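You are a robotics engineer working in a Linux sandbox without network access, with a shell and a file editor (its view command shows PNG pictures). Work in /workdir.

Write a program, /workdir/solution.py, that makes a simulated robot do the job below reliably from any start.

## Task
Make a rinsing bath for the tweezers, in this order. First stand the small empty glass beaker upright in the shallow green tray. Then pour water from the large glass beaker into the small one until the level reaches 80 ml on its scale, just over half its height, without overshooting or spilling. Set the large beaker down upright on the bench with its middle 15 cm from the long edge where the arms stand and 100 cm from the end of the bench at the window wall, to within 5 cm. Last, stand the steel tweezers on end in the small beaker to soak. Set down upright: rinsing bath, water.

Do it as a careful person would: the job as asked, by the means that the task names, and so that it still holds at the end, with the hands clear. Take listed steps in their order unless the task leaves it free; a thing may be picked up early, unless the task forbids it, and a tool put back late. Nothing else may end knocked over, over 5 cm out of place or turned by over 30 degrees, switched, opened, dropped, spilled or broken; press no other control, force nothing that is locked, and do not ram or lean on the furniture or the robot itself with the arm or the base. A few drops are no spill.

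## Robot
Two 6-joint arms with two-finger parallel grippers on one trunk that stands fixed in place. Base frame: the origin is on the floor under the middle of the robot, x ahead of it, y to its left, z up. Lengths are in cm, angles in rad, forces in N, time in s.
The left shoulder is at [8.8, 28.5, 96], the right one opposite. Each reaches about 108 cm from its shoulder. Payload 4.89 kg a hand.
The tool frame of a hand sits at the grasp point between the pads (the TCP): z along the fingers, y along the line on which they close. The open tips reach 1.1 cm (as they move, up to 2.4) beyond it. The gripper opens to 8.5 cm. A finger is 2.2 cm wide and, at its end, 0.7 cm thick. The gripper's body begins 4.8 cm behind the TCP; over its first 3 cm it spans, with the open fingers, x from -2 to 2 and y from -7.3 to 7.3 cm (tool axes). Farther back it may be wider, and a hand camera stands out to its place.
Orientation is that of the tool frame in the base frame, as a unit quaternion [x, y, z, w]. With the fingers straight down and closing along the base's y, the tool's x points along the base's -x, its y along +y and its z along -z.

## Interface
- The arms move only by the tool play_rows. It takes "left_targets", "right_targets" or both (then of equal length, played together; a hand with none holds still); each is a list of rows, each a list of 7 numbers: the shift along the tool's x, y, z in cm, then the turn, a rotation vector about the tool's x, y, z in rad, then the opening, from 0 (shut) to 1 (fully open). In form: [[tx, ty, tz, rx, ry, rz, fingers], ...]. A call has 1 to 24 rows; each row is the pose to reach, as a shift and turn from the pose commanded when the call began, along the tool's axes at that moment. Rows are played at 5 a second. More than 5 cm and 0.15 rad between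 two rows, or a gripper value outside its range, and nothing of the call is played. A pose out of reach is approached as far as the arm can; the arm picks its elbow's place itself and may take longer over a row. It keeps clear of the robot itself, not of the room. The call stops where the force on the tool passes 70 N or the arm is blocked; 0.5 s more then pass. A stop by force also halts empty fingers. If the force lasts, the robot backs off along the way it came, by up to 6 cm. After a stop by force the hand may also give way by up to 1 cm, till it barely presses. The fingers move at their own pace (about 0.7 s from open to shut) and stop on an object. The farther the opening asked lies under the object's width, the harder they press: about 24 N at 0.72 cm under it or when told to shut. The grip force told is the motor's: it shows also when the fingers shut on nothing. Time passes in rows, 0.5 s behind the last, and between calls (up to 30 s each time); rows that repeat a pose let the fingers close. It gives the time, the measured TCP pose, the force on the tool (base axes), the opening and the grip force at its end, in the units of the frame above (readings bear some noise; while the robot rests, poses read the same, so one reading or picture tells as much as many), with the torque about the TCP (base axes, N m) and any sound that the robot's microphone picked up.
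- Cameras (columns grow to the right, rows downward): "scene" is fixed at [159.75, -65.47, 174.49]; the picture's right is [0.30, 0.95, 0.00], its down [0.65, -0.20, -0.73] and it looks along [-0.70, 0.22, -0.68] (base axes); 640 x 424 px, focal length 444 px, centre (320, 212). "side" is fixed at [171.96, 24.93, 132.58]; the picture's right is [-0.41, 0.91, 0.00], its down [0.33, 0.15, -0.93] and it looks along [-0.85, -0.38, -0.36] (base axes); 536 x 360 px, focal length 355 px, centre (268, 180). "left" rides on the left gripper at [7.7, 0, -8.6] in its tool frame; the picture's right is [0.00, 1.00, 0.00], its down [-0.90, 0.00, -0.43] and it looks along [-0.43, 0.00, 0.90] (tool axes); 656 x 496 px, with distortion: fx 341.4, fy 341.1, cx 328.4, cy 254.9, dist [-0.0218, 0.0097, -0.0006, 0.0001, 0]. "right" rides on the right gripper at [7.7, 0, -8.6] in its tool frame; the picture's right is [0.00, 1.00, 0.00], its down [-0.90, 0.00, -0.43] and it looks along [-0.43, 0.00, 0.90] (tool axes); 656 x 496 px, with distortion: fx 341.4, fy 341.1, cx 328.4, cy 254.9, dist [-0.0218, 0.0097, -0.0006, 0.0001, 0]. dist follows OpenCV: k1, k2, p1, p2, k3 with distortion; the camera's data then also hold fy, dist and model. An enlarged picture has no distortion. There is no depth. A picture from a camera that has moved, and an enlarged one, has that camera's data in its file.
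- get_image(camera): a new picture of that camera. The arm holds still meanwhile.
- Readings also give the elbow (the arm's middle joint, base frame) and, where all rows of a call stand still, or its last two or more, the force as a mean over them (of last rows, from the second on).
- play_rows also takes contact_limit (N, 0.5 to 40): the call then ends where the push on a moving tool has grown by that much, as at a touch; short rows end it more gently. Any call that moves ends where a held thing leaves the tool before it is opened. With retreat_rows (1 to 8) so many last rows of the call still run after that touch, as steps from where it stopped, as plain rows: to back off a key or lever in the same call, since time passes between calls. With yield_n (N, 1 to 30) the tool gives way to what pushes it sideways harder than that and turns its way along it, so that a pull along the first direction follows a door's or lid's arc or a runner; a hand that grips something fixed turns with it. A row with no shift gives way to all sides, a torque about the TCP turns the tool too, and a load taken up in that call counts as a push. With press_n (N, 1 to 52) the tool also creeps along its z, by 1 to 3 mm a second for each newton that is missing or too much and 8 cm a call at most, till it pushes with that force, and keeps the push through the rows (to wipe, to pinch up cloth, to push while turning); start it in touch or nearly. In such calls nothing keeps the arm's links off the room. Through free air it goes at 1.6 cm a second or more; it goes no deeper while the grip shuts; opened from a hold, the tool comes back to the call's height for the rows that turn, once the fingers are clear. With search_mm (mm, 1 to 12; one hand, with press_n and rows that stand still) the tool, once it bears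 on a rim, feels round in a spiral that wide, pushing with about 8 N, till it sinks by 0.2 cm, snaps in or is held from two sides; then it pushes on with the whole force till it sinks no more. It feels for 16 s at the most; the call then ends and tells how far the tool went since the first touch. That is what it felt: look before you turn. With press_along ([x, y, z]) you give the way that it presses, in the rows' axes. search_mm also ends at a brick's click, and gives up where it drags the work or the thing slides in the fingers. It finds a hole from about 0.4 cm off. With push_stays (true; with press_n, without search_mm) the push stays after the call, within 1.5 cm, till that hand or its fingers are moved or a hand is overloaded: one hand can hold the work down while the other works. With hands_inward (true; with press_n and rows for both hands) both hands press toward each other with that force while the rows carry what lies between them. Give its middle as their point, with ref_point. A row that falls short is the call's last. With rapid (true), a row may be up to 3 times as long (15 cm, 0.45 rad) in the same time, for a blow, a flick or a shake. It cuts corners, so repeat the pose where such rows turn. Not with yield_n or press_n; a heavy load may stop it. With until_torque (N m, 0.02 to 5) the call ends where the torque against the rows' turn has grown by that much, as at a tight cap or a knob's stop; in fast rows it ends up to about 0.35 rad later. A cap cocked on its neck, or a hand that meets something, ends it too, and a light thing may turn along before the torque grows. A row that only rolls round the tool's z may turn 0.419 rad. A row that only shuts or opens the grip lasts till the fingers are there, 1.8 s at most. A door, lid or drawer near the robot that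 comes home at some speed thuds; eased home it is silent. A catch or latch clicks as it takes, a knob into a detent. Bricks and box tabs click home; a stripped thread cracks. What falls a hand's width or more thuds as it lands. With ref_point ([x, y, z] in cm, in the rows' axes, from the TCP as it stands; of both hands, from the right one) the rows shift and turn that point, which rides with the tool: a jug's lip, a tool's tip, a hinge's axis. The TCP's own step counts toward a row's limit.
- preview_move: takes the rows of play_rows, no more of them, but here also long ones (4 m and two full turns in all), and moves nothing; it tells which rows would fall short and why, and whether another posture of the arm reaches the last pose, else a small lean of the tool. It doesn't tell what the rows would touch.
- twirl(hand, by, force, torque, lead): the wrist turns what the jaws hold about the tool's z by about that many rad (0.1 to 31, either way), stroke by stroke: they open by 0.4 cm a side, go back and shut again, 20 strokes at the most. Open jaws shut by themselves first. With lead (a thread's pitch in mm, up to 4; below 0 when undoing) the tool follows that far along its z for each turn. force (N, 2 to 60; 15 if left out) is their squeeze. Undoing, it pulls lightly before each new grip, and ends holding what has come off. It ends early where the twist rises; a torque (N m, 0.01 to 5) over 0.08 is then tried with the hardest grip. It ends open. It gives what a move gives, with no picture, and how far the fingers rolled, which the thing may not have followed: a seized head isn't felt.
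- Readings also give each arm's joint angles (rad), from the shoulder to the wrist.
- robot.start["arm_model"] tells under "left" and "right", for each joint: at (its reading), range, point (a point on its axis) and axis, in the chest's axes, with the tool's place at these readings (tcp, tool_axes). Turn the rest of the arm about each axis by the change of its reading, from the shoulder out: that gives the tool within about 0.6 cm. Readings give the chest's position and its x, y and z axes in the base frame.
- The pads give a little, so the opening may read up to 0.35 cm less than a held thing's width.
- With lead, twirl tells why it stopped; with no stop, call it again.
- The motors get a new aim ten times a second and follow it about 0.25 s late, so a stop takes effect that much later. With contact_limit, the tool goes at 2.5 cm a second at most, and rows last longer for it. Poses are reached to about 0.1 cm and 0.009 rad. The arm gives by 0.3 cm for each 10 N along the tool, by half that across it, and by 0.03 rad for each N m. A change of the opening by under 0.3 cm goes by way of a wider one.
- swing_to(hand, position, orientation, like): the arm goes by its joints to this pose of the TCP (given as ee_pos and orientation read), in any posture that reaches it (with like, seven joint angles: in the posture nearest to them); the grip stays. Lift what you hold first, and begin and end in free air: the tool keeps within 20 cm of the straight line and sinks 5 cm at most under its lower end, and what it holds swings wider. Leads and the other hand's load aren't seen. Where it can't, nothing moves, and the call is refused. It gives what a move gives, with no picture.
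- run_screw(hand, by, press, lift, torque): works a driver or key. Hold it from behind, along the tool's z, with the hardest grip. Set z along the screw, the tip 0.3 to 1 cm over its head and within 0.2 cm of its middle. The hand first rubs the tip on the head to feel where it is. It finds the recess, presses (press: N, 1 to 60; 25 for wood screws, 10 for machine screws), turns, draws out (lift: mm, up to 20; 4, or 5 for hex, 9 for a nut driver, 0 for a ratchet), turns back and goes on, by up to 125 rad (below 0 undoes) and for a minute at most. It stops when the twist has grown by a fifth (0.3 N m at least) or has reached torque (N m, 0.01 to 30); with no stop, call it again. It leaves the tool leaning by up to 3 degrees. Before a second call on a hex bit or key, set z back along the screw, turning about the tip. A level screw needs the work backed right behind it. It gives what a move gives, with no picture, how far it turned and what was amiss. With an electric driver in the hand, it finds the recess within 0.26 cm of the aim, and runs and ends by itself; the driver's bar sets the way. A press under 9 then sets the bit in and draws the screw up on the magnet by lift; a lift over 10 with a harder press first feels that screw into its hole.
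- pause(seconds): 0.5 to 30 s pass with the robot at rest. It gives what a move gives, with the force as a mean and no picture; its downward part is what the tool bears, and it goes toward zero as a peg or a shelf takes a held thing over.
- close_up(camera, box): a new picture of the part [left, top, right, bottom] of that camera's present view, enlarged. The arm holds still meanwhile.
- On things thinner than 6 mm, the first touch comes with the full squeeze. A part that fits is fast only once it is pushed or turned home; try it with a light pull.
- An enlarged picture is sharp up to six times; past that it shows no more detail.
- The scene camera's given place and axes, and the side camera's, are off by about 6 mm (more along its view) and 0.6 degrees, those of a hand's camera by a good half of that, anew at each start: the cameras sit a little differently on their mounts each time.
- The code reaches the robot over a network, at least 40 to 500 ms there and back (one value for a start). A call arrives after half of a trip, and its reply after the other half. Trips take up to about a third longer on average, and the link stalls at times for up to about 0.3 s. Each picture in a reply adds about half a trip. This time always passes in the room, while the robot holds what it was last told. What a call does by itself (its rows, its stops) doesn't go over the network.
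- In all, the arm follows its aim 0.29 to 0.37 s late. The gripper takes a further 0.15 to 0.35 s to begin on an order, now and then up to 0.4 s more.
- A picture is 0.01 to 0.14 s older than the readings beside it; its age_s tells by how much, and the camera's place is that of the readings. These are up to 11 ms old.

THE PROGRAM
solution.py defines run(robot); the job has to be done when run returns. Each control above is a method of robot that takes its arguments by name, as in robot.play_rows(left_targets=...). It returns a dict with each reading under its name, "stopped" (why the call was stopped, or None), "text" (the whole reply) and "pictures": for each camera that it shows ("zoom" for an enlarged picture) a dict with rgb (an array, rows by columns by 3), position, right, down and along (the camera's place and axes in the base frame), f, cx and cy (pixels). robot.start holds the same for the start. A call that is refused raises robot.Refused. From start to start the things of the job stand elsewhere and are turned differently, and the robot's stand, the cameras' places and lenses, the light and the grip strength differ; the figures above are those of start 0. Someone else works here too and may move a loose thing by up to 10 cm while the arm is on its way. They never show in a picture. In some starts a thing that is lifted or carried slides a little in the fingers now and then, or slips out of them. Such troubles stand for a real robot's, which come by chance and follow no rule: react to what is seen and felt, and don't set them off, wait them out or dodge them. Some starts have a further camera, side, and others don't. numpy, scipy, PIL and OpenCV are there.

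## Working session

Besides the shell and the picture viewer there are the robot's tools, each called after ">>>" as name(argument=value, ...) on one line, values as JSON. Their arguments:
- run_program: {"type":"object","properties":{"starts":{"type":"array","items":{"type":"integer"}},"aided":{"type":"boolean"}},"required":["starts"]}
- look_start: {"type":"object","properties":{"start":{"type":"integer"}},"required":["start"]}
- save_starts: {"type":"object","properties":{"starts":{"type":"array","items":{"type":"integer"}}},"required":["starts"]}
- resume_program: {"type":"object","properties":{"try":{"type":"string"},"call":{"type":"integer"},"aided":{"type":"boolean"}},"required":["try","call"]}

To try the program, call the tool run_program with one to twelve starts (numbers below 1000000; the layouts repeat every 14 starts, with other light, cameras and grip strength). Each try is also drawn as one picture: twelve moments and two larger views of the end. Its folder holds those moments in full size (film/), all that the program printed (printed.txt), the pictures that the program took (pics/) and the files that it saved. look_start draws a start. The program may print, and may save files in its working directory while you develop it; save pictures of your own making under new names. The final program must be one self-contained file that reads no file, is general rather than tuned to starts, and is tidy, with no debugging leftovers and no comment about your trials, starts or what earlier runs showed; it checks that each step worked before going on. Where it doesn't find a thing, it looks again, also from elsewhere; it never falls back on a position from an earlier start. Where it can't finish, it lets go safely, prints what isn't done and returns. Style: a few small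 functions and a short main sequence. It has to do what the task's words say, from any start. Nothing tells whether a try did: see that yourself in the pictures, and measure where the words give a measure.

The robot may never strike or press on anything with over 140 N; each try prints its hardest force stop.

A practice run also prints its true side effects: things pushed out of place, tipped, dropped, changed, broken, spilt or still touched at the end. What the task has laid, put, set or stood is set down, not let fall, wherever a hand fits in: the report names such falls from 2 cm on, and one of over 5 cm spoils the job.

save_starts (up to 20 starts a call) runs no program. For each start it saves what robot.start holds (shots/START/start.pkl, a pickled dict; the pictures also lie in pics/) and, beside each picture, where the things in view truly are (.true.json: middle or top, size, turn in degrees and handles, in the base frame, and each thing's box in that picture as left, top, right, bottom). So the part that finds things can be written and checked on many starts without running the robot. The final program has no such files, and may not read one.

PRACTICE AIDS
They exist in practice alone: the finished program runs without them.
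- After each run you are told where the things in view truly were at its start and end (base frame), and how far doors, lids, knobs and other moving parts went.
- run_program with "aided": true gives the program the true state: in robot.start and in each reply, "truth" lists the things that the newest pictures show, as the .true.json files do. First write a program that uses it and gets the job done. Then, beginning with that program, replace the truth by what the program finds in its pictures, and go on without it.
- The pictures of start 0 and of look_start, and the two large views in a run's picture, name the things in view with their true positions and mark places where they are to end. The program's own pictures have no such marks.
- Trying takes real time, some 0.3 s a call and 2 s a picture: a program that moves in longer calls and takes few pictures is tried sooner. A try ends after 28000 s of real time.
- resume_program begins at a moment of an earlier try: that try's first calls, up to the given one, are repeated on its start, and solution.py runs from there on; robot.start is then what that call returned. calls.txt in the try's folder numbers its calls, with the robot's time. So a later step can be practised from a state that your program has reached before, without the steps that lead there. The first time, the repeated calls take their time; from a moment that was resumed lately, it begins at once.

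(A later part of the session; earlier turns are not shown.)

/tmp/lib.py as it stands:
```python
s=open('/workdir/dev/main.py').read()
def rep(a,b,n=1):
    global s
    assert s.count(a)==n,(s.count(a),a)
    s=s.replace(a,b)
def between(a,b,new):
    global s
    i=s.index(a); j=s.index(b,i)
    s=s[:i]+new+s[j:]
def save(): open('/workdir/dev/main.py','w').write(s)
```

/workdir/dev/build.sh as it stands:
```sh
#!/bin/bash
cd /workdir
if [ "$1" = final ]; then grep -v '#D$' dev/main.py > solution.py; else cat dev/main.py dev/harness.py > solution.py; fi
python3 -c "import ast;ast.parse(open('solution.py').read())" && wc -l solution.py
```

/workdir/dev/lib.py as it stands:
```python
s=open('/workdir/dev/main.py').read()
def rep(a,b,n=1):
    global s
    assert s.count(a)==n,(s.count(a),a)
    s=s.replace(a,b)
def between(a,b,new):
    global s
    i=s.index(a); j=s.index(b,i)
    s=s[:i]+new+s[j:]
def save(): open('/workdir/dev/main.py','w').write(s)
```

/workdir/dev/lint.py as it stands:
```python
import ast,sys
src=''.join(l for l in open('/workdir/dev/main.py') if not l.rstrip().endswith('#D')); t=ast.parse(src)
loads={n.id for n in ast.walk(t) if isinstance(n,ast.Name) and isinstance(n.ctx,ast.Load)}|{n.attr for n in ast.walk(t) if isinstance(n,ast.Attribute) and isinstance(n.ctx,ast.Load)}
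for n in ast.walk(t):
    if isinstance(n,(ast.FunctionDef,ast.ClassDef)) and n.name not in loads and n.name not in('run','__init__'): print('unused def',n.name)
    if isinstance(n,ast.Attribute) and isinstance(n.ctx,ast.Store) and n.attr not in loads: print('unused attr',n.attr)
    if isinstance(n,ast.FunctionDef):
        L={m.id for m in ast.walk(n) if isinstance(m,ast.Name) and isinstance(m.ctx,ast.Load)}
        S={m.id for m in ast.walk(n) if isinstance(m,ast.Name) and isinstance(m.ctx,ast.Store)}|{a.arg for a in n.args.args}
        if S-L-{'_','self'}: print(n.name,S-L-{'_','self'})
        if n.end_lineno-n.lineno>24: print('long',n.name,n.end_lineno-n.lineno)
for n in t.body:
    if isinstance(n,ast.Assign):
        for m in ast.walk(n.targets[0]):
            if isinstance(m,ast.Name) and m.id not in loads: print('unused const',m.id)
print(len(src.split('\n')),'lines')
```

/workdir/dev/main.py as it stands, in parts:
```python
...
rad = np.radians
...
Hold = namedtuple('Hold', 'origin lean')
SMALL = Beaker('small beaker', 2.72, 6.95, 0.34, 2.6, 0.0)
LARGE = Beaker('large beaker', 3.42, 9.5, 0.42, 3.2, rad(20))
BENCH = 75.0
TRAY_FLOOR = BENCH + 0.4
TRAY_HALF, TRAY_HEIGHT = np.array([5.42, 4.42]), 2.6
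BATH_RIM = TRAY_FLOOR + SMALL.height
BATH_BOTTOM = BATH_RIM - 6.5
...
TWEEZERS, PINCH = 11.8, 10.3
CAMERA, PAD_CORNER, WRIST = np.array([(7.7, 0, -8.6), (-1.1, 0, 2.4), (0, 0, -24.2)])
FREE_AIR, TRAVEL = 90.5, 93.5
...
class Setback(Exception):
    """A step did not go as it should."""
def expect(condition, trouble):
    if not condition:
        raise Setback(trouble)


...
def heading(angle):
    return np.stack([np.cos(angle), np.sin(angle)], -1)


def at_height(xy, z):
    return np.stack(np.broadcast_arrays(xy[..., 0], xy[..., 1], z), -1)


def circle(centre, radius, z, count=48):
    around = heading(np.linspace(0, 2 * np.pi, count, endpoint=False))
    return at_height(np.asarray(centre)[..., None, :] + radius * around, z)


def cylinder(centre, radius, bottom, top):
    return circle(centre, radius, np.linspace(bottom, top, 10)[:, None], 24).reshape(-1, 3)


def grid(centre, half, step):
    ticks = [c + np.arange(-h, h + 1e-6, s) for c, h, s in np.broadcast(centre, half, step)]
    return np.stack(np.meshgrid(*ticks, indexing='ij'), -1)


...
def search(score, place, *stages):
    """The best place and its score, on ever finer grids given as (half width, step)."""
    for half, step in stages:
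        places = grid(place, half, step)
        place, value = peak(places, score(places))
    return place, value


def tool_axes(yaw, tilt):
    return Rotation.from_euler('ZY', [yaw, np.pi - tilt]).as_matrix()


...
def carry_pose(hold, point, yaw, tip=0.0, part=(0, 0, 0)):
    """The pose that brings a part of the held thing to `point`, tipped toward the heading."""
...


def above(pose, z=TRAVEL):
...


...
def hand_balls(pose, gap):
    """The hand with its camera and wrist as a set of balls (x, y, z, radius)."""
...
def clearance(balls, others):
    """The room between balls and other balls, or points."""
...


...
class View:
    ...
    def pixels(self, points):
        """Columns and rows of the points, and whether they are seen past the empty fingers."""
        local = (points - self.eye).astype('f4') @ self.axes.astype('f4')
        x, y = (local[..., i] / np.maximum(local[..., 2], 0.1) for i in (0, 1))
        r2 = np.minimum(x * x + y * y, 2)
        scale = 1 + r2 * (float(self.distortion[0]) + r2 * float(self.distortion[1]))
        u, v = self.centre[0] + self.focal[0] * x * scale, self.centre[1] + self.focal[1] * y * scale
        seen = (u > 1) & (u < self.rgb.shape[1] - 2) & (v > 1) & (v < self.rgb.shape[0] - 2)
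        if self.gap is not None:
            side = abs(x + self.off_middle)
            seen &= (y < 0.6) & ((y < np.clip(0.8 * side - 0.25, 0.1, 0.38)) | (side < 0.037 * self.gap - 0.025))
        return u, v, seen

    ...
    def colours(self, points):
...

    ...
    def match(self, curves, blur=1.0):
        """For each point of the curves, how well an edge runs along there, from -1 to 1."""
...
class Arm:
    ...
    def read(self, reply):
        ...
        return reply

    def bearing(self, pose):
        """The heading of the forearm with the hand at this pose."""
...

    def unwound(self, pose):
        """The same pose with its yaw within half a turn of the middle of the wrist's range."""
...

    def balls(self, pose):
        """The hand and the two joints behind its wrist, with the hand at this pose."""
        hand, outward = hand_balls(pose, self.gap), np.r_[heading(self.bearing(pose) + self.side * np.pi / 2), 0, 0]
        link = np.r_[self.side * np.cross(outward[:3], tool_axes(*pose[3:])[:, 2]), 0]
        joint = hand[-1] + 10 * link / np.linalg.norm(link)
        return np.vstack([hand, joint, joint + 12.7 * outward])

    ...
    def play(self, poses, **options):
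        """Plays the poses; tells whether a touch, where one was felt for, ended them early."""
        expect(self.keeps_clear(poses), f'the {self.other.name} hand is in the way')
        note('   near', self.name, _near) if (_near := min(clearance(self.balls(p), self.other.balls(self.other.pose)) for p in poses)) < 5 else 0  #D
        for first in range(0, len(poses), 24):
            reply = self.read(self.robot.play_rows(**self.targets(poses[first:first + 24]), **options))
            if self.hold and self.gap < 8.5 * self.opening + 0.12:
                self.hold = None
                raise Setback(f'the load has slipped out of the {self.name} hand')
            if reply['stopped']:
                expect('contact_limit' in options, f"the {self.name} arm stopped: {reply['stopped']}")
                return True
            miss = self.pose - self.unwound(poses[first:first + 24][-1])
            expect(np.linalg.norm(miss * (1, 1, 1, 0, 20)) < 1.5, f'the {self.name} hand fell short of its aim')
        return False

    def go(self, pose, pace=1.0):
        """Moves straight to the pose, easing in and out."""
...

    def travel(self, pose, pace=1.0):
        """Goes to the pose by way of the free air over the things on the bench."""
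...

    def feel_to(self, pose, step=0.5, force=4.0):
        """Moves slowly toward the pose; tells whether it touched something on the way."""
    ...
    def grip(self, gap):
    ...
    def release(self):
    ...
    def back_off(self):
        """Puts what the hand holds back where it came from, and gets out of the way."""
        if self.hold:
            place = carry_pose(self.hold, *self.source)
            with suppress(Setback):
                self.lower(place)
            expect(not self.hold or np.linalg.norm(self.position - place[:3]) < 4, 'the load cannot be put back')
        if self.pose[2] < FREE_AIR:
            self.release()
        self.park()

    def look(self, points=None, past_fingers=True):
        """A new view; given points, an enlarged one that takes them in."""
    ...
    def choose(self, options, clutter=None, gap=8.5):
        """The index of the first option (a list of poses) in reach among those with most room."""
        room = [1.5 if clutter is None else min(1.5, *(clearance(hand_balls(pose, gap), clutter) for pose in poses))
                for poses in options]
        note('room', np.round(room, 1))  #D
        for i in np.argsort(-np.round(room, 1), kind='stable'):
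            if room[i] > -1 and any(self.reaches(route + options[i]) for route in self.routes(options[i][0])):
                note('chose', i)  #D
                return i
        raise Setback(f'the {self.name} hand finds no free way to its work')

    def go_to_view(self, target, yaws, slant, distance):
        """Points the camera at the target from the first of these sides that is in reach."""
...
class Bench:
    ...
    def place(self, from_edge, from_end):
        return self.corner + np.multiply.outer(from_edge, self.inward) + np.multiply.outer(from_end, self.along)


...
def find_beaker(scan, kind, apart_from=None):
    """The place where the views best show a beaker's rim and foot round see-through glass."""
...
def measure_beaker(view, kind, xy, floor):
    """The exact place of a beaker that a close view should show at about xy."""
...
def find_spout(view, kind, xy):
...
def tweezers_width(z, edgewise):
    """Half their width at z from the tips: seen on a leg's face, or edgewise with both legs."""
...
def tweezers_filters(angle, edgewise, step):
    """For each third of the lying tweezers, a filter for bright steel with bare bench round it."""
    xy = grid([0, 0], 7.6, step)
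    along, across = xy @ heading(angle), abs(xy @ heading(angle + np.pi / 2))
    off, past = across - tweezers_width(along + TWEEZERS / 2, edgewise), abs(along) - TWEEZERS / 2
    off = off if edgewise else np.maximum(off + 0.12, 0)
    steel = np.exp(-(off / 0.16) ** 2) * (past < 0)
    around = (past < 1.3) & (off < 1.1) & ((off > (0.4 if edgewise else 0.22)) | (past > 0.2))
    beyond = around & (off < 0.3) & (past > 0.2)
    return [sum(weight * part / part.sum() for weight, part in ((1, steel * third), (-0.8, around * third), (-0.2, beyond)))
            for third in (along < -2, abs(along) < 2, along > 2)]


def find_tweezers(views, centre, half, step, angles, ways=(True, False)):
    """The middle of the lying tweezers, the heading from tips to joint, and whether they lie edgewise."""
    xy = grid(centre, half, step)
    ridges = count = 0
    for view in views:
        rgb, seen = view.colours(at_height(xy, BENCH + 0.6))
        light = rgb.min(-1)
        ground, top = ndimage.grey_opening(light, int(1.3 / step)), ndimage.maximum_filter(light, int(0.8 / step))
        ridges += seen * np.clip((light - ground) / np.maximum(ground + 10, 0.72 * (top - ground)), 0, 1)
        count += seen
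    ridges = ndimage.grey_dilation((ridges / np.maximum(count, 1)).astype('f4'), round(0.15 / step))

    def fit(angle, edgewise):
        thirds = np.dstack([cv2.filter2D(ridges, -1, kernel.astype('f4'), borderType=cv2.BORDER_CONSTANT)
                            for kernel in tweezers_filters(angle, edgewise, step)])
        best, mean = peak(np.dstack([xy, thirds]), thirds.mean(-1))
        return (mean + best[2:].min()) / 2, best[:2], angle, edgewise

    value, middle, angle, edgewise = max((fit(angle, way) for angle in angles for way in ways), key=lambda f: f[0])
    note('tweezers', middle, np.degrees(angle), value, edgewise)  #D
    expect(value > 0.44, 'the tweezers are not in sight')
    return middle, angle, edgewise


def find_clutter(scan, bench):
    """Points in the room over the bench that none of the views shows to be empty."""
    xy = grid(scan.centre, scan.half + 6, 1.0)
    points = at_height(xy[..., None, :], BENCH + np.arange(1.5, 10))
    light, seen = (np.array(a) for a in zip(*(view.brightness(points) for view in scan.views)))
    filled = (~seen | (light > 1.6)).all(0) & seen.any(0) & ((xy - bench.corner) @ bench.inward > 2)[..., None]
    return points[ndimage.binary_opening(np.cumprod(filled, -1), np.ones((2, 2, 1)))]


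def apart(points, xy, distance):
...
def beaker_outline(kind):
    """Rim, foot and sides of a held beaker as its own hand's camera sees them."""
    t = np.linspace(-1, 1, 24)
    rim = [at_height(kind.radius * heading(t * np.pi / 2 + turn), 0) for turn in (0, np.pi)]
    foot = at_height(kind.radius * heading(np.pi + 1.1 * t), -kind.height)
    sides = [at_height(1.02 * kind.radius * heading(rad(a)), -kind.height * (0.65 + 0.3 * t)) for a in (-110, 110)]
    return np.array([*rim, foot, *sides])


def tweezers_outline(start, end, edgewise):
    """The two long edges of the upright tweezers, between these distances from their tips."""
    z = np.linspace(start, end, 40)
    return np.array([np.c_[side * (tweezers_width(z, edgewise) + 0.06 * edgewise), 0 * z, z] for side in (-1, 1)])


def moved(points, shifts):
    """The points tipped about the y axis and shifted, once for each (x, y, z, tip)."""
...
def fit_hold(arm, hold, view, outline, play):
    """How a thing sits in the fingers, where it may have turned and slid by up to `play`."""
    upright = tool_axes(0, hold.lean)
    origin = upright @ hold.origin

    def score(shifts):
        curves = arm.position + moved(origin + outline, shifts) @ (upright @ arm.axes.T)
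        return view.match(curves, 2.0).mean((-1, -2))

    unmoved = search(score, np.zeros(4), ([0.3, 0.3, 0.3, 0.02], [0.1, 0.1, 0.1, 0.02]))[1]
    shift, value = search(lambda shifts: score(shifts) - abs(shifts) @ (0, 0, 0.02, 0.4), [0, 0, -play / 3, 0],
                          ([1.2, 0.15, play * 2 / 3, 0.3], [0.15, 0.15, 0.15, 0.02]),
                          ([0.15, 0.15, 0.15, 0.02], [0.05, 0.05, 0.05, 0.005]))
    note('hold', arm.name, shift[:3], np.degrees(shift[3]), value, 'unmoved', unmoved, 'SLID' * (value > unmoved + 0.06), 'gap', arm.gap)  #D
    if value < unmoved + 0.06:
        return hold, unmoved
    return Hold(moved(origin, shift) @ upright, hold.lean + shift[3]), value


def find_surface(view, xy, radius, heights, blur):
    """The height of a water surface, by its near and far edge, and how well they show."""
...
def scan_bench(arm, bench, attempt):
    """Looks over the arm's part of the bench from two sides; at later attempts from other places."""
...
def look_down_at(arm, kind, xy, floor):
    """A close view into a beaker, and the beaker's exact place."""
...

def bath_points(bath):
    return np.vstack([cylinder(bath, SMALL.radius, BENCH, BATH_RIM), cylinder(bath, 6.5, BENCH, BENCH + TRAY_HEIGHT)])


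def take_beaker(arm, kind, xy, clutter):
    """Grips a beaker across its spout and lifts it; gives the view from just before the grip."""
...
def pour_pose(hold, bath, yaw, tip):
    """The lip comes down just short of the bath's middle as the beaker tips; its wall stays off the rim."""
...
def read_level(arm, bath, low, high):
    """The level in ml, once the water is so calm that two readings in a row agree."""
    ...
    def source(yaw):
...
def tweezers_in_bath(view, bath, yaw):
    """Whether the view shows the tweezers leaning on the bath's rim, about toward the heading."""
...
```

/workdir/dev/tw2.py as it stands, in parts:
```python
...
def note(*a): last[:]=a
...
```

```bash
cd /workdir; ls runs | tail -3; sed -n '/^def take_beaker/,$p' dev/main.py | head -300
```

```text
015_start109
015_start110
015_start111
def take_beaker(arm, kind, xy, clutter):
    """Grips a beaker across its spout and lifts it; gives the view from just before the grip."""
    view, xy = look_down_at(arm, kind, xy, BENCH)
    spout, distinct = find_spout(view, kind, xy)
    expect(kind is SMALL or distinct > 0.35, "the large beaker's spout is not clear to see")
    hold, rim = Hold(tool_axes(0, kind.lean).T @ (0, 0, kind.depth), kind.lean), BENCH + kind.height
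    yaws = spout + rad([0, 6, -6, 12, -12] if kind is LARGE else [0, 180, 25, -25, 155, -155, 50, -50, 130, -130])
    grasps = [carry_pose(hold, at_height(xy, rim), yaw) for yaw in yaws]
    grasp = grasps[arm.choose([[pose] for pose in grasps], apart(clutter, xy, kind.radius + 2))]
    arm.opening = 1.0
    arm.travel(above(grasp))
    expect(not arm.feel_to(above(grasp, rim + 2.8)), f'the hand met something over the {kind.name}')
    grasp[:2] = (xy + measure_beaker(arm.look(cylinder(xy, kind.radius + 1, BENCH, rim)), kind, xy, BENCH)) / 2
    expect(not arm.feel_to(grasp), f'the hand met something beside the {kind.name}')
    arm.go(grasp)
    view = arm.look(past_fingers=False)
    seen, value = fit_hold(arm, hold, view, beaker_outline(kind), 0.9)
    expect(value > 0.55 and np.linalg.norm(seen.origin - hold.origin) < 0.8, f'the {kind.name} is not between the fingers')
    arm.grip(2 * kind.radius - 1.0)
    expect(abs(arm.gap - 2.05 * kind.radius) < 0.5, f'the fingers missed the {kind.name}')
    arm.hold, arm.source = hold, (at_height(grasp, rim), grasp[3])
    arm.go(above(grasp), 0.3)
    check_grip(arm, kind)
    return view


def follow_slide(arm, kind):
    hold, value = fit_hold(arm, arm.hold, arm.look(past_fingers=False), beaker_outline(kind), 4.5)
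    expect(value > 0.5, f'the {kind.name} is not seen in the hand')
    arm.hold = hold


def check_grip(arm, kind):
    """Follows a slide of the beaker in the fingers, and makes sure that the grip is still good."""
    follow_slide(arm, kind)
    ahead, _, depth = tool_axes(0, arm.hold.lean) @ arm.hold.origin
    expect(depth > kind.depth - 1.3 and abs(ahead) < 0.9 and abs(arm.hold.lean - kind.lean) < rad(10),
           f'the {kind.name} has slid in the fingers')


def carry_over(arm, kind, xy, floor, clutter):
    """Carries the beaker over a place, turned so that the hand has room to set it down there."""
    yaws = arm.pose[3] + rad([0, -30, 30, -60, 60, -90, 90, -120, -150])
    poses = [carry_pose(arm.hold, at_height(xy, floor + kind.height), yaw) for yaw in yaws]
    arm.travel(above(poses[arm.choose([[pose] for pose in poses], clutter)]), 0.5)


def stand_beaker(arm, kind, xy, floor):
    """Lowers the beaker, and lets go once it is felt and seen to stand on that floor."""
    rim, yaw = at_height(xy, floor + kind.height), arm.pose[3]
    follow_slide(arm, kind)
    touched = arm.lower(carry_pose(arm.hold, rim, yaw))
    follow_slide(arm, kind)
    note('set down', touched, arm.pose[2] - carry_pose(arm.hold, rim, yaw)[2])  #D
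    expect(touched and arm.pose[2] < carry_pose(arm.hold, rim, yaw)[2] + 0.75, f'the {kind.name} does not stand squarely')
    arm.release()


def pour_pose(hold, bath, yaw, tip):
    """The lip comes down just short of the bath's middle as the beaker tips; its wall stays off the rim."""
    steep = max(tip, rad(48))
    z = BATH_RIM + (0.4 + 2.5 * np.cos(steep)) / np.sin(steep) + np.interp(tip, [0, rad(48)], [11, 0])
    return carry_pose(hold, at_height(bath - 0.35 * heading(yaw), z), yaw, tip, (3.9, 0, 0))


def tip_beaker(arm, bath, yaw, tip, rows, stay=0):
    start = arm.hold.lean - arm.pose[4]
    arm.play([pour_pose(arm.hold, bath, yaw, t) for t in start + eased(rows, stay) * (tip - start)])


def look_at_bath(arm, bath):
    """A close view of the bath from the side, and where its rim shows in it."""
    view = arm.look(cylinder(bath, SMALL.radius + 2, TRAY_FLOOR - 0.5, BATH_RIM + 2))
    xy, value = search(lambda p: view.match(circle(p, SMALL.radius, BATH_RIM, 60), 3.0).mean(-1), bath, (0.9, 0.05))
    note('bath', xy - bath, value)  #D
    expect(value > 0.3, 'the small beaker is not where it was stood')
    return view, xy


def read_level(arm, bath, low, high):
    """The level in ml, once the water is so calm that two readings in a row agree."""
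    levels, last = np.arange(low, high, 0.5), np.inf
    for _ in range(6):
        view, xy = look_at_bath(arm, bath)
        z, value = find_surface(view, xy, 2.58, BATH_BOTTOM + levels / ML_PER_CM, 3.0)
        level = (z - BATH_BOTTOM) * ML_PER_CM
        note('level', level, value)  #D
        if abs(level - last) < 1.6 and value > 0.35:
            return (level + last) / 2
        last = level
        arm.robot.pause(seconds=1.0)
    raise Setback('the level is not clear to see')


def fill_bath(left, right, bath, yaw, water, level):
    """Pours briskly, so that nothing runs down the glass, and reads the level after each portion."""
    tip_beaker(left, bath, yaw, tip_to_keep(water) - rad(7), 22)
    aim = LEVEL - 13 if level < LEVEL - 25 else LEVEL - 4
    tip, lean = tip_to_keep(water - (aim - level)) + rad(2.3), LARGE.lean
    for _ in range(6):
        check_grip(left, LARGE)
        look_at_bath(right, bath)
        # Where the beaker has slid toward upright, the next reading tells how much to make up for.
        tip, lean = tip - max(lean - left.hold.lean, 0), left.hold.lean
        tip_beaker(left, bath, yaw, tip, *((18, 10) if aim - level > 30 else (8, 16)))
        tip_beaker(left, bath, yaw, tip - rad(10), 5, 10)
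        level = read_level(right, bath, max(level - 3, 15), aim + 25)
        note('portion', np.degrees(tip), aim, level, water)  #D
        if level > LEVEL - 2.5:
            return level
        aim = LEVEL + 1 if level > LEVEL - 26 else LEVEL - 10
        tip += rad((aim - level - 2) / ML_PER_DEGREE)
    raise Setback('the level does not rise')


def take_tweezers(arm, scan, clutter):
    """Pinches the tweezers near their joint as one holds a pencil, with a corner of the pads.

    Tells whether they lay edgewise; from the side they then show a leg's face.
    """
    middle, angle, edgewise = find_tweezers(scan.views, scan.centre, scan.half + 4, 0.15, rad(np.arange(0, 360, 4.0)))
    grips = [(Hold(PAD_CORNER + tool_axes(0, lean).T @ (-0.2, 0, -PINCH), lean), angle + turn)
             for turn in rad([0, 9, -9, 16, -16]) for lean in rad([60, 68, 75, 82])]

    def source(yaw):
        return at_height(middle + (PINCH - TWEEZERS / 2) * heading(angle), BENCH + 0.4), yaw, np.pi / 2, (0, 0, PINCH)

    hold, yaw = grips[arm.choose([[carry_pose(hold, *source(yaw))] for hold, yaw in grips],
                                 apart(clutter, middle + 3 * heading(angle), 3.5), 2.1)]
    arm.opening = 0.25
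    arm.travel(above(carry_pose(hold, *source(yaw)), FREE_AIR + 0.5))
    for height in (3.5, 1.0):
        view = arm.look(circle(middle, 8, BENCH))
        middle, angle, _ = find_tweezers([view], middle, 9, 0.05, angle + rad(np.r_[-6:7, 174:187]), [edgewise])
        expect(np.cos(angle - yaw) > 0, 'the tweezers lie the other way round')
        pose = carry_pose(hold, *source(yaw))
        expect(not arm.feel_to(above(pose, pose[2] + height)), 'the hand met something over the tweezers')
    arm.feel_to(above(pose, pose[2] - 0.8), 0.12, 3.0)
    note('touch', arm.pose[2] - pose[2], 'turn', np.degrees(yaw - angle))  #D
    expect(arm.pose[2] < pose[2] + 0.35, 'a finger came down on something')
    arm.go(above(pose, arm.pose[2] + 0.08))
    arm.grip(0.0)
    note('pinch', arm.gap)  #D
    expect(arm.gap > 0.15, 'the fingers missed the tweezers')
    arm.hold, arm.source = hold, source(yaw)
    arm.go(above(pose), 0.4)
    arm.look()  #D
    return edgewise


def dip_pose(hold, bath, yaw, part):
    """The tips go from over the bath's middle (0) to its bottom (1) as the tweezers lean over."""
    ahead, z, tip = (np.interp(part, [0, 0.3, 1, 1.2], values) for values in (
        [0, 0, -1.5, -1.5], [BATH_RIM + 2.5, BATH_RIM, BATH_BOTTOM, BATH_BOTTOM - 1.5], rad([14, 14, 24, 24])))
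    return carry_pose(hold, at_height(bath + ahead * heading(yaw), z), yaw, tip)


def tweezers_in_bath(view, bath, yaw):
    """Whether the view shows the tweezers leaning on the bath's rim, about toward the heading."""
    leans = grid([-2, 0, 0, rad(34)], [0.6, 0.9, 0, rad(10)], [0.1, 0.3, 1, 0.02])
    outlines = np.array([moved(tweezers_outline(7.5, TWEEZERS, edgewise), leans) for edgewise in (True, False)])
    foot = at_height(bath, BATH_BOTTOM)
    values = [view.match(foot + outlines @ Rotation.from_euler('z', turn).as_matrix().T, 2.0).mean((-1, -2)).max()
              for turn in yaw + rad(np.arange(-45, 46, 9))]
    note('in bath', np.round(values, 2))  #D
    return max(values) > 0.4


# ---------------------------------------------------------------- the steps

def survey(left, right, job, attempt):
    """Finds the bench, and from the same pictures how the hand cameras sit on their mounts."""
    views = {left: [], right: []}
    for arm in views:
        arm.go_to_view(np.array([47, 38 * arm.side, BENCH]), rad([0, 20, -20]), rad(5 + 3 * attempt), 55)
        views[arm].append(arm.look())
    edge = Bench.front_edge(views[left] + views[right], 0)[1][0]
    left.go_to_view(np.array([edge + 14, 50, BENCH]), rad([0, -20, 20]), rad(20), 55)
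    views[left].append(left.look())
    bench = Bench(views[left] + views[right])
    views[right] += scan_bench(right, bench, attempt).views
    right.park()
    views[left] += scan_bench(left, bench, attempt).views
    for arm in views:
        arm.mount = calibrate([arm.first_picture] + [view.picture for view in views[arm]])
        note('mount', arm.mount)  #D
    job.bench = Bench([View(view.picture, arm.mount, arm.gap) for arm in views for view in views[arm]])
    note('bench', job.bench.corner, job.bench.inward)  #D


def stand_small_beaker(left, right, job, attempt):
    scan = scan_bench(left, job.bench, attempt)
    large = find_beaker(scan, LARGE)
    small, tray = find_beaker(scan, SMALL, large), find_tray(scan.views, scan.centre, scan.half)
    clutter = np.vstack([find_clutter(scan, job.bench), cylinder(large, LARGE.radius, BENCH, BENCH + LARGE.height)])
    take_beaker(left, SMALL, small, clutter)
    carry_over(left, SMALL, tray, TRAY_FLOOR, apart(clutter, tray, 8))
    tray = find_tray([left.look()], tray, 16)
    stand_beaker(left, SMALL, tray, TRAY_FLOOR)
    job.bath = find_bath(left, tray)


def pour_water(left, right, job, attempt):
    job.bath = bath = find_bath(left, job.bath) if attempt else job.bath
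    scan = scan_bench(left, job.bench, attempt)
    job.clutter = np.vstack([apart(find_clutter(scan, job.bench), bath, 8), bath_points(bath)])
    view = take_beaker(left, LARGE, find_beaker(scan, LARGE, bath), job.clutter)
    surface, value = find_surface(view, left.source[0][:2], 3.33, BENCH + np.arange(1.5, 8, 0.02), 2.0)
    note('water', surface - BENCH, value)  #D
    expect(value > 0.45, "the large beaker's water is not clear to see")
    water = np.pi * 3.4 ** 2 * (surface - BENCH - 0.2)
    job.water = job.water or water
    aside = at_height(bath + (4, 20), TRAVEL + LARGE.depth)
    left.travel(carry_pose(left.hold, aside, rad(90)), 0.5)
    right.go_to_view(at_height(bath, BATH_RIM - 2.5), np.roll(rad([15, 0, -15, 30, -30]), -(attempt // 2)), rad(63), 26)
    yaws = rad([90, 75, 105, 60])
    yaw = yaws[left.choose([[pour_pose(left.hold, bath, yaw, rad(tip)) for tip in (0, 48, 80)] for yaw in yaws])]
    level = read_level(right, bath, 15, 120) if job.water - water > 20 else max(job.water - water, 0)
    left.travel(pour_pose(left.hold, bath, yaw, 0), 0.5)
    try:
        look_at_bath(right, bath)
        check_grip(left, LARGE)
        if level < LEVEL - 2.5:
            level = fill_bath(left, right, bath, yaw, water, level)
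    finally:
        if left.hold:
            tip_beaker(left, bath, yaw, 0, 20)
            left.travel(carry_pose(left.hold, aside, yaw), 0.5)
    read_level(right, bath, 50, 110)  #D
    print(f'The level stands at {level:.0f} ml.')


def set_large_beaker_down(left, right, job, attempt):
    right.park()
    if not left.hold:
        take_beaker(left, LARGE, find_beaker(scan_bench(left, job.bench, attempt), LARGE, job.bath), job.clutter)
    goal = job.bench.place(*GOAL) + (attempt > 1) * 3 * heading(attempt * np.pi / 2)
    from_bath = np.linalg.norm(goal - job.bath)
    goal += (goal - job.bath) / from_bath * np.clip(11.5 - from_bath, 0, 4)
    carry_over(left, LARGE, goal, BENCH, job.clutter)
    stand_beaker(left, LARGE, goal, BENCH)
    left.go(above(left.pose), 0.4)
    job.large = measure_beaker(left.look(cylinder(goal, 5, BENCH, BENCH + LARGE.height)), LARGE, goal, BENCH)


def soak_tweezers(left, right, job, attempt):
    if attempt:
        job.bath = find_bath(left, job.bath)
    left.park()
    bath, scan = job.bath, scan_bench(right, job.bench, attempt)
    clutter = np.vstack([apart(find_clutter(scan, job.bench), bath, 8), bath_points(bath),
                         cylinder(job.large, LARGE.radius, BENCH, BENCH + LARGE.height)])
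    outline = tweezers_outline(0.3, TWEEZERS - 3, not take_tweezers(right, scan, clutter))
    yaws = np.roll(rad([45, 30, 60, 15, 0, -15, 75, 90, -30, 110, 130]), -attempt)
    yaw = yaws[right.choose([[dip_pose(right.hold, bath, yaw, part) for part in (0, 1)] for yaw in yaws],
                            apart(clutter, bath, 3), 2.0)]
    start = dip_pose(right.hold, bath, yaw, 0)
    right.go(above(right.pose, start[2] + 3), 0.5)
    right.go(above(start, start[2] + 3), 0.6)
    left.go_to_view(at_height(bath, BATH_RIM + 3), yaw + rad([-90, -110, -70, -130, 90, 110]), rad(63), 30)
    look_at_bath(left, bath)
    right.go(start, 0.5)
    region = cylinder(bath, 5, TRAY_FLOOR, BATH_RIM + 13)
    hold, value = fit_hold(right, right.hold, left.look(region), outline, 1.35)
    expect(value > 0.2, 'the tweezers are not seen in the hand')
    right.hold = hold
    right.go(dip_pose(hold, bath, yaw, 0))
    touched = right.play([dip_pose(hold, bath, yaw, part) for part in np.r_[0:0.8:0.05, 0.8:1.2:0.017]], contact_limit=2.0)
    short = right.pose[2] - dip_pose(hold, bath, yaw, 1)[2]
    note('dip', touched, short)  #D
    left.look(region)  #D
    if short > 1.8:
        right.go(start, 0.3)
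        raise Setback("the tweezers did not reach the bath's bottom")
    right.release()
    right.go(start, 0.3)
    expect(tweezers_in_bath(left.look(region), bath, yaw), 'the tweezers are not seen in the bath')


STEPS = [('find the bench', survey),
         ('stand the small beaker in the tray', stand_small_beaker),
         ('pour water up to 80 ml', pour_water),
         ('set the large beaker down in its place', set_large_beaker_down),
         ('stand the tweezers in the bath', soak_tweezers)]


def withdraw(robot, arms):
    """Empties and parks both hands; one that finds the other in its way gets a second turn."""
    for arm in 2 * arms:
        try:
            arm.back_off()
        except (Setback, robot.Refused) as trouble:
            print(f'Backing off: {trouble}.')


def carry_out(robot, arms, job, words, step):
    """Tries a step, backing off after each setback; tells whether it got done."""
    for attempt in range(ATTEMPTS):
        try:
            step(*arms, job, attempt)
```

```bash
cd /workdir; cp dev/main.py dev/main_pre_tidy.py; python3 - <<'E'
exec(open('/workdir/dev/lib.py').read())
rep("""            seen &= (y < 0.6) & ((y < np.clip(0.8 * side - 0.25, 0.1, 0.38)) | (side < 0.037 * self.gap - 0.025))
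""","""            over, between = y < np.clip(0.8 * side - 0.25, 0.1, 0.38), side < 0.037 * self.gap - 0.025
            seen &= (over | between) & (y < 0.6)
""")
rep("""        hand, outward = hand_balls(pose, self.gap), np.r_[heading(self.bearing(pose) + self.side * np.pi / 2), 0, 0]
""","""        hand = hand_balls(pose, self.gap)
        outward = np.r_[heading(self.bearing(pose) + self.side * np.pi / 2), 0, 0]
""")
rep("""            miss = self.pose - self.unwound(poses[first:first + 24][-1])
            expect(np.linalg.norm(miss * (1, 1, 1, 0, 20)) < 1.5, f'the {self.name} hand fell short of its aim')
""","""            miss = (self.pose - self.unwound(poses[first:first + 24][-1])) * (1, 1, 1, 0, 20)
            expect(np.linalg.norm(miss) < 1.5, f'the {self.name} hand fell short of its aim')
""")
rep("""            expect(not self.hold or np.linalg.norm(self.position - place[:3]) < 4, 'the load cannot be put back')
""","""            arrived = np.linalg.norm(self.position - place[:3]) < 4
            expect(arrived or not self.hold, 'the load cannot be put back')
""")
rep("""        room = [1.5 if clutter is None else min(1.5, *(clearance(hand_balls(pose, gap), clutter) for pose in poses))
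                for poses in options]
""","""        hands = [np.vstack([hand_balls(pose, gap) for pose in poses]) for poses in options]
        room = [1.5 if clutter is None else min(1.5, clearance(balls, clutter)) for balls in hands]
""")
rep("""        return self.corner + np.multiply.outer(from_edge, self.inward) + np.multiply.outer(from_end, self.along)
""","""        outer = np.multiply.outer
        return self.corner + outer(from_edge, self.inward) + outer(from_end, self.along)
""")
between("    return [sum(weight * part","\n\ndef find_tweezers",'''    parts = [(steel * third, around * third) for third in (along < -2, abs(along) < 2, along > 2)]
    return [on / on.sum() - 0.8 * by / by.sum() - 0.2 * beyond / beyond.sum() for on, by in parts]


def find_ridges(views, xy, step):
    """A map of the bench that shows narrow bright things, from 0 to 1."""
    ridges = count = 0
    for view in views:
        rgb, seen = view.colours(at_height(xy, BENCH + 0.6))
        light = rgb.min(-1)
        ground = ndimage.grey_opening(light, int(1.3 / step))
        contrast = np.maximum(0.72 * (ndimage.maximum_filter(light, int(0.8 / step)) - ground), ground + 10)
        ridges += seen * np.clip((light - ground) / contrast, 0, 1)
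        count += seen
    return ndimage.grey_dilation((ridges / np.maximum(count, 1)).astype('f4'), round(0.15 / step))
''')
between("    xy = grid(centre, half, step)\n    ridges = count = 0","\n    def fit(angle, edgewise)","    xy = grid(centre, half, step)\n    ridges = find_ridges(views, xy, step)\n")
rep("""    value, middle, angle, edgewise = max((fit(angle, way) for angle in angles for way in ways), key=lambda f: f[0])
""","""    fits = [fit(angle, edgewise) for angle in angles for edgewise in ways]
    value, middle, angle, edgewise = max(fits, key=lambda found: found[0])
""")
rep("""    filled = (~seen | (light > 1.6)).all(0) & seen.any(0) & ((xy - bench.corner) @ bench.inward > 2)[..., None]
""","""    on_bench = (xy - bench.corner) @ bench.inward > 2
    filled = (~seen | (light > 1.6)).all(0) & seen.any(0) & on_bench[..., None]
""")
rep("""    sides = [at_height(1.02 * kind.radius * heading(rad(a)), -kind.height * (0.65 + 0.3 * t)) for a in (-110, 110)]
""","""    sides = [at_height(1.02 * kind.radius * heading(angle), -kind.height * (0.65 + 0.3 * t))
             for angle in rad([-110, 110])]
""")
rep("""    return np.array([np.c_[side * (tweezers_width(z, edgewise) + 0.06 * edgewise), 0 * z, z] for side in (-1, 1)])
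""","""    half = tweezers_width(z, edgewise) + 0.06 * edgewise
    return np.array([np.c_[side * half, 0 * z, z] for side in (-1, 1)])
""")
rep("""abs(shifts) @ (0, 0, 0.02, 0.4), [0, 0, -play / 3, 0],
                          ([1.2,""","""abs(shifts) @ (0, 0, 0.02, 0.4),
                          [0, 0, -play / 3, 0], ([1.2,""")
between("def bath_points(","def take_beaker(",'''def clutter_with_bath(scan, job):
    """The clutter in a scan, with the tray and its beaker, whose glass a scan would miss."""
    return np.vstack([apart(find_clutter(scan, job.bench), job.bath, 8),
                      cylinder(job.bath, SMALL.radius, BENCH, BATH_RIM),
                      cylinder(job.bath, 6.5, BENCH, BENCH + TRAY_HEIGHT)])


def large_beaker_points(xy):
    return cylinder(xy, LARGE.radius, BENCH, BENCH + LARGE.height)


def plan_grasp(arm, kind, xy, clutter):
    """Looks at a beaker; gives its place, and a hold and a pose that grip it across its spout."""
    view, xy = look_down_at(arm, kind, xy, BENCH)
    spout, distinct = find_spout(view, kind, xy)
    expect(kind is SMALL or distinct > 0.35, "the large beaker's spout is not clear to see")
    hold = Hold(tool_axes(0, kind.lean).T @ (0, 0, kind.depth), kind.lean)
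    turns = [0, 6, -6, 12, -12] if kind is LARGE else [0, 180, 25, -25, 155, -155, 50, -50, 130, -130]
    grasps = [carry_pose(hold, at_height(xy, BENCH + kind.height), yaw) for yaw in spout + rad(turns)]
    return xy, hold, grasps[arm.choose([[pose] for pose in grasps], apart(clutter, xy, kind.radius + 2))]


''')
between('''    """Grips a beaker across its spout and lifts it;''',"    arm.opening = 1.0\n    arm.travel(above(grasp))",'''    """Grips a beaker and lifts it; gives the view from just before the grip."""
    xy, hold, grasp = plan_grasp(arm, kind, xy, clutter)
    rim = BENCH + kind.height
''')
rep("""    grasp[:2] = (xy + measure_beaker(arm.look(cylinder(xy, kind.radius + 1, BENCH, rim)), kind, xy, BENCH)) / 2
""","""    view = arm.look(cylinder(xy, kind.radius + 1, BENCH, rim))
    grasp[:2] = (xy + measure_beaker(view, kind, xy, BENCH)) / 2
""")
rep("""< 0.8, f'the {kind.name} is not between the fingers')""","""< 0.8,
           f'the {kind.name} is not between the fingers')""")
rep("""    note('set down', touched, arm.pose[2] - carry_pose(arm.hold, rim, yaw)[2])  #D
    expect(touched and arm.pose[2] < carry_pose(arm.hold, rim, yaw)[2] + 0.75, f'the {kind.name} does not stand squarely')
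""","""    short = arm.pose[2] - carry_pose(arm.hold, rim, yaw)[2]
    note('set down', touched, short)  #D
    expect(touched and short < 0.75, f'the {kind.name} does not stand squarely')
""")
rep('''"""The lip comes down just short of the bath's middle as the beaker tips; its wall stays off the rim."""''','''"""As the beaker tips, its lip comes down near the bath's middle; its wall stays off the rim."""''')
rep("""    xy, value = search(lambda p: view.match(circle(p, SMALL.radius, BATH_RIM, 60), 3.0).mean(-1), bath, (0.9, 0.05))
""","""    xy, value = search(lambda p: view.match(circle(p, SMALL.radius, BATH_RIM, 60), 3.0).mean(-1),
                       bath, (0.9, 0.05))
""")
rep('''def look_at_bath(arm, bath):''','''def measure_water(view, xy):
    """The ml in the large beaker."""
    surface, value = find_surface(view, xy, 3.33, BENCH + np.arange(1.5, 8, 0.02), 2.0)
    note('water', surface - BENCH, value)  #D
    expect(value > 0.45, "the large beaker's water is not clear to see")
    return np.pi * 3.4 ** 2 * (surface - BENCH - 0.2)


def look_at_bath(arm, bath):''')
between("def take_tweezers(","def tweezers_in_bath(",'''def pinch_place(middle, angle, yaw):
    """Where and how the lying tweezers are held, in the terms of carry_pose."""
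    point = at_height(middle + (PINCH - TWEEZERS / 2) * heading(angle), BENCH + 0.4)
    return point, yaw, np.pi / 2, (0, 0, PINCH)


def plan_pinch(arm, middle, angle, clutter):
    """A hold near the tweezers' joint, as of a pencil, with a corner of the pads, and its yaw."""
    grips = [(Hold(PAD_CORNER + tool_axes(0, lean).T @ (-0.2, 0, -PINCH), lean), angle + turn)
             for turn in rad([0, 9, -9, 16, -16]) for lean in rad([60, 68, 75, 82])]
    poses = [[carry_pose(hold, *pinch_place(middle, angle, yaw))] for hold, yaw in grips]
    return grips[arm.choose(poses, apart(clutter, middle + 3 * heading(angle), 3.5), 2.1)]


def take_tweezers(arm, scan, clutter):
    """Picks the tweezers up; gives their outline as it shows from beside the hand."""
    angles = rad(np.arange(0, 360, 4.0))
    middle, angle, edgewise = find_tweezers(scan.views, scan.centre, scan.half + 4, 0.15, angles)
    hold, yaw = plan_pinch(arm, middle, angle, clutter)
    arm.opening = 0.25
    arm.travel(above(carry_pose(hold, *pinch_place(middle, angle, yaw)), FREE_AIR + 0.5))
    for height in (3.5, 1.0):
        view, angles = arm.look(circle(middle, 8, BENCH)), angle + rad(np.r_[-6:7, 174:187])
        middle, angle, _ = find_tweezers([view], middle, 9, 0.05, angles, [edgewise])
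        expect(np.cos(angle - yaw) > 0, 'the tweezers lie the other way round')
        pose = carry_pose(hold, *pinch_place(middle, angle, yaw))
        expect(not arm.feel_to(above(pose, pose[2] + height)), 'the hand met something over the tweezers')
    arm.feel_to(above(pose, pose[2] - 0.8), 0.12, 3.0)
    note('touch', arm.pose[2] - pose[2], 'turn', np.degrees(yaw - angle))  #D
    expect(arm.pose[2] < pose[2] + 0.35, 'a finger came down on something')
    arm.go(above(pose, arm.pose[2] + 0.08))
    arm.grip(0.0)
    note('pinch', arm.gap)  #D
    expect(arm.gap > 0.15, 'the fingers missed the tweezers')
    arm.hold, arm.source = hold, pinch_place(middle, angle, yaw)
    arm.go(above(pose), 0.4)
    return tweezers_outline(0.3, TWEEZERS - 3, not edgewise)


def dip_pose(hold, bath, yaw, part):
    """The tips go from over the bath's middle (0) to its bottom (1) as the tweezers lean over."""
    way = [0, 0, -1.5, -1.5], [BATH_RIM + 2.5, BATH_RIM, BATH_BOTTOM, BATH_BOTTOM - 1.5], [14, 14, 24, 24]
    ahead, z, tip = (np.interp(part, [0, 0.3, 1, 1.2], values) for values in way)
    return carry_pose(hold, at_height(bath + ahead * heading(yaw), z), yaw, rad(tip))


def dip_tweezers(left, right, bath, yaw, outline):
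    """With the left hand watching, lowers the tweezers till they touch the bottom, and lets go."""
    start, region = dip_pose(right.hold, bath, yaw, 0), cylinder(bath, 5, TRAY_FLOOR, BATH_RIM + 13)
    right.go(start, 0.5)
    hold, value = fit_hold(right, right.hold, left.look(region), outline, 1.35)
    expect(value > 0.2, 'the tweezers are not seen in the hand')
    right.hold = hold
    right.go(dip_pose(hold, bath, yaw, 0))
    way_down = [dip_pose(hold, bath, yaw, part) for part in np.r_[0:0.8:0.05, 0.8:1.2:0.017]]
    right.play(way_down, contact_limit=2.0)
    note('dip', right.pose[2] - dip_pose(hold, bath, yaw, 1)[2])  #D
    if right.pose[2] > dip_pose(hold, bath, yaw, 1)[2] + 1.8:
        right.go(start, 0.3)
        raise Setback("the tweezers did not reach the bath's bottom")
    right.release()
    right.go(start, 0.3)
    expect(tweezers_in_bath(left.look(region), bath, yaw), 'the tweezers are not seen in the bath')


''')
between("    outlines = np.array([moved(tweezers_outline(7.5","    note('in bath'",'''    outlines = np.array([moved(tweezers_outline(7.5, TWEEZERS, way), leans) for way in (True, False)])
    turns = Rotation.from_rotvec(np.outer(yaw + rad(np.arange(-45, 46, 9)), (0, 0, 1))).as_matrix()
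    foot = at_height(bath, BATH_BOTTOM)
    values = [view.match(foot + outlines @ turn.T, 2.0).mean((-1, -2)).max() for turn in turns]
''')
rep("cylinder(large, LARGE.radius, BENCH, BENCH + LARGE.height)])","large_beaker_points(large)])")
between("    job.clutter = np.vstack([apart(find_clutter(scan, job.bench), bath, 8), bath_points(bath)])","    job.water = job.water or water",'''    job.clutter = clutter_with_bath(scan, job)
    view = take_beaker(left, LARGE, find_beaker(scan, LARGE, bath), job.clutter)
    water = measure_water(view, left.source[0][:2])
''')
between("    right.go_to_view(at_height(bath, BATH_RIM - 2.5)","    level = read_level(right, bath, 15, 120)",'''    sides = np.roll(rad([15, 0, -15, 30, -30]), -(attempt // 2))
    right.go_to_view(at_height(bath, BATH_RIM - 2.5), sides, rad(63), 26)
    yaws, tips = rad([90, 75, 105, 60]), rad([0, 48, 80])
    yaw = yaws[left.choose([[pour_pose(left.hold, bath, yaw, tip) for tip in tips] for yaw in yaws])]
''')
rep("""        take_beaker(left, LARGE, find_beaker(scan_bench(left, job.bench, attempt), LARGE, job.bath), job.clutter)
""","""        scan = scan_bench(left, job.bench, attempt)
        take_beaker(left, LARGE, find_beaker(scan, LARGE, job.bath), job.clutter)
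""")
rep("""    job.large = measure_beaker(left.look(cylinder(goal, 5, BENCH, BENCH + LARGE.height)), LARGE, goal, BENCH)
""","""    view = left.look(cylinder(goal, 5, BENCH, BENCH + LARGE.height))
    job.large = measure_beaker(view, LARGE, goal, BENCH)
""")
between("    clutter = np.vstack([apart(find_clutter(scan, job.bench), bath, 8), bath_points(bath),","    yaws = np.roll(rad([45,",'''    clutter = np.vstack([clutter_with_bath(scan, job), large_beaker_points(job.large)])
    outline = take_tweezers(right, scan, clutter)
''')
between("    right.go(start, 0.5)\n    region = cylinder(bath, 5, TRAY_FLOOR, BATH_RIM + 13)\n    hold, value = fit_hold(right, right.hold, left.look(region), outline, 1.35)\n    expect(value > 0.2, 'the tweezers are not seen in the hand')\n    right.hold = hold\n    right.go(dip_pose(hold, bath, yaw, 0))\n    touched","\n\nSTEPS = ","    dip_tweezers(left, right, bath, yaw, outline)\n")
save()
E
grep -v '#D$' dev/main.py | awk 'length>110 {print NR": "length": "$0}'; python3 dev/lint.py; diff <(sed -n '/^def survey/,$p' dev/main_pre_tidy.py) <(sed -n '/^def survey/,$p' dev/main.py) | grep '^>' ; python3 dev/tw2.py 1 | tail -4; dev/build.sh
```

```text
long calibrate 26
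stand_small_beaker {'right'}
984 lines
>     clutter = np.vstack([find_clutter(scan, job.bench), large_beaker_points(large)])
>     job.clutter = clutter_with_bath(scan, job)
>     water = measure_water(view, left.source[0][:2])
>     sides = np.roll(rad([15, 0, -15, 30, -30]), -(attempt // 2))
>     right.go_to_view(at_height(bath, BATH_RIM - 2.5), sides, rad(63), 26)
>     yaws, tips = rad([90, 75, 105, 60]), rad([0, 48, 80])
>     yaw = yaws[left.choose([[pour_pose(left.hold, bath, yaw, tip) for tip in tips] for yaw in yaws])]
>         scan = scan_bench(left, job.bench, attempt)
>         take_beaker(left, LARGE, find_beaker(scan, LARGE, job.bath), job.clutter)
>     view = left.look(cylinder(goal, 5, BENCH, BENCH + LARGE.height))
>     job.large = measure_beaker(view, LARGE, goal, BENCH)
>     clutter = np.vstack([clutter_with_bath(scan, job), large_beaker_points(job.large)])
>     outline = take_tweezers(right, scan, clutter)
>     dip_tweezers(left, right, bath, yaw, outline)
012_start39 259 75.6 1.0 1.0 -1.76 16.27 0.0 0.25 False 0.4
012_start39 288 75.6 0.0 1.0 -0.2 0.25 2.0 0.81 False 3.2
0 20 [ 0.08 -0.22 -0.5   0.69] [0.1  0.11 1.02 0.09] 0.537755087018013
1 41 [ 0.06 -0.22 -0.17  0.7 ] [0.1  0.12 0.38 0.04] 0.6033607125282288
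1055 solution.py
```

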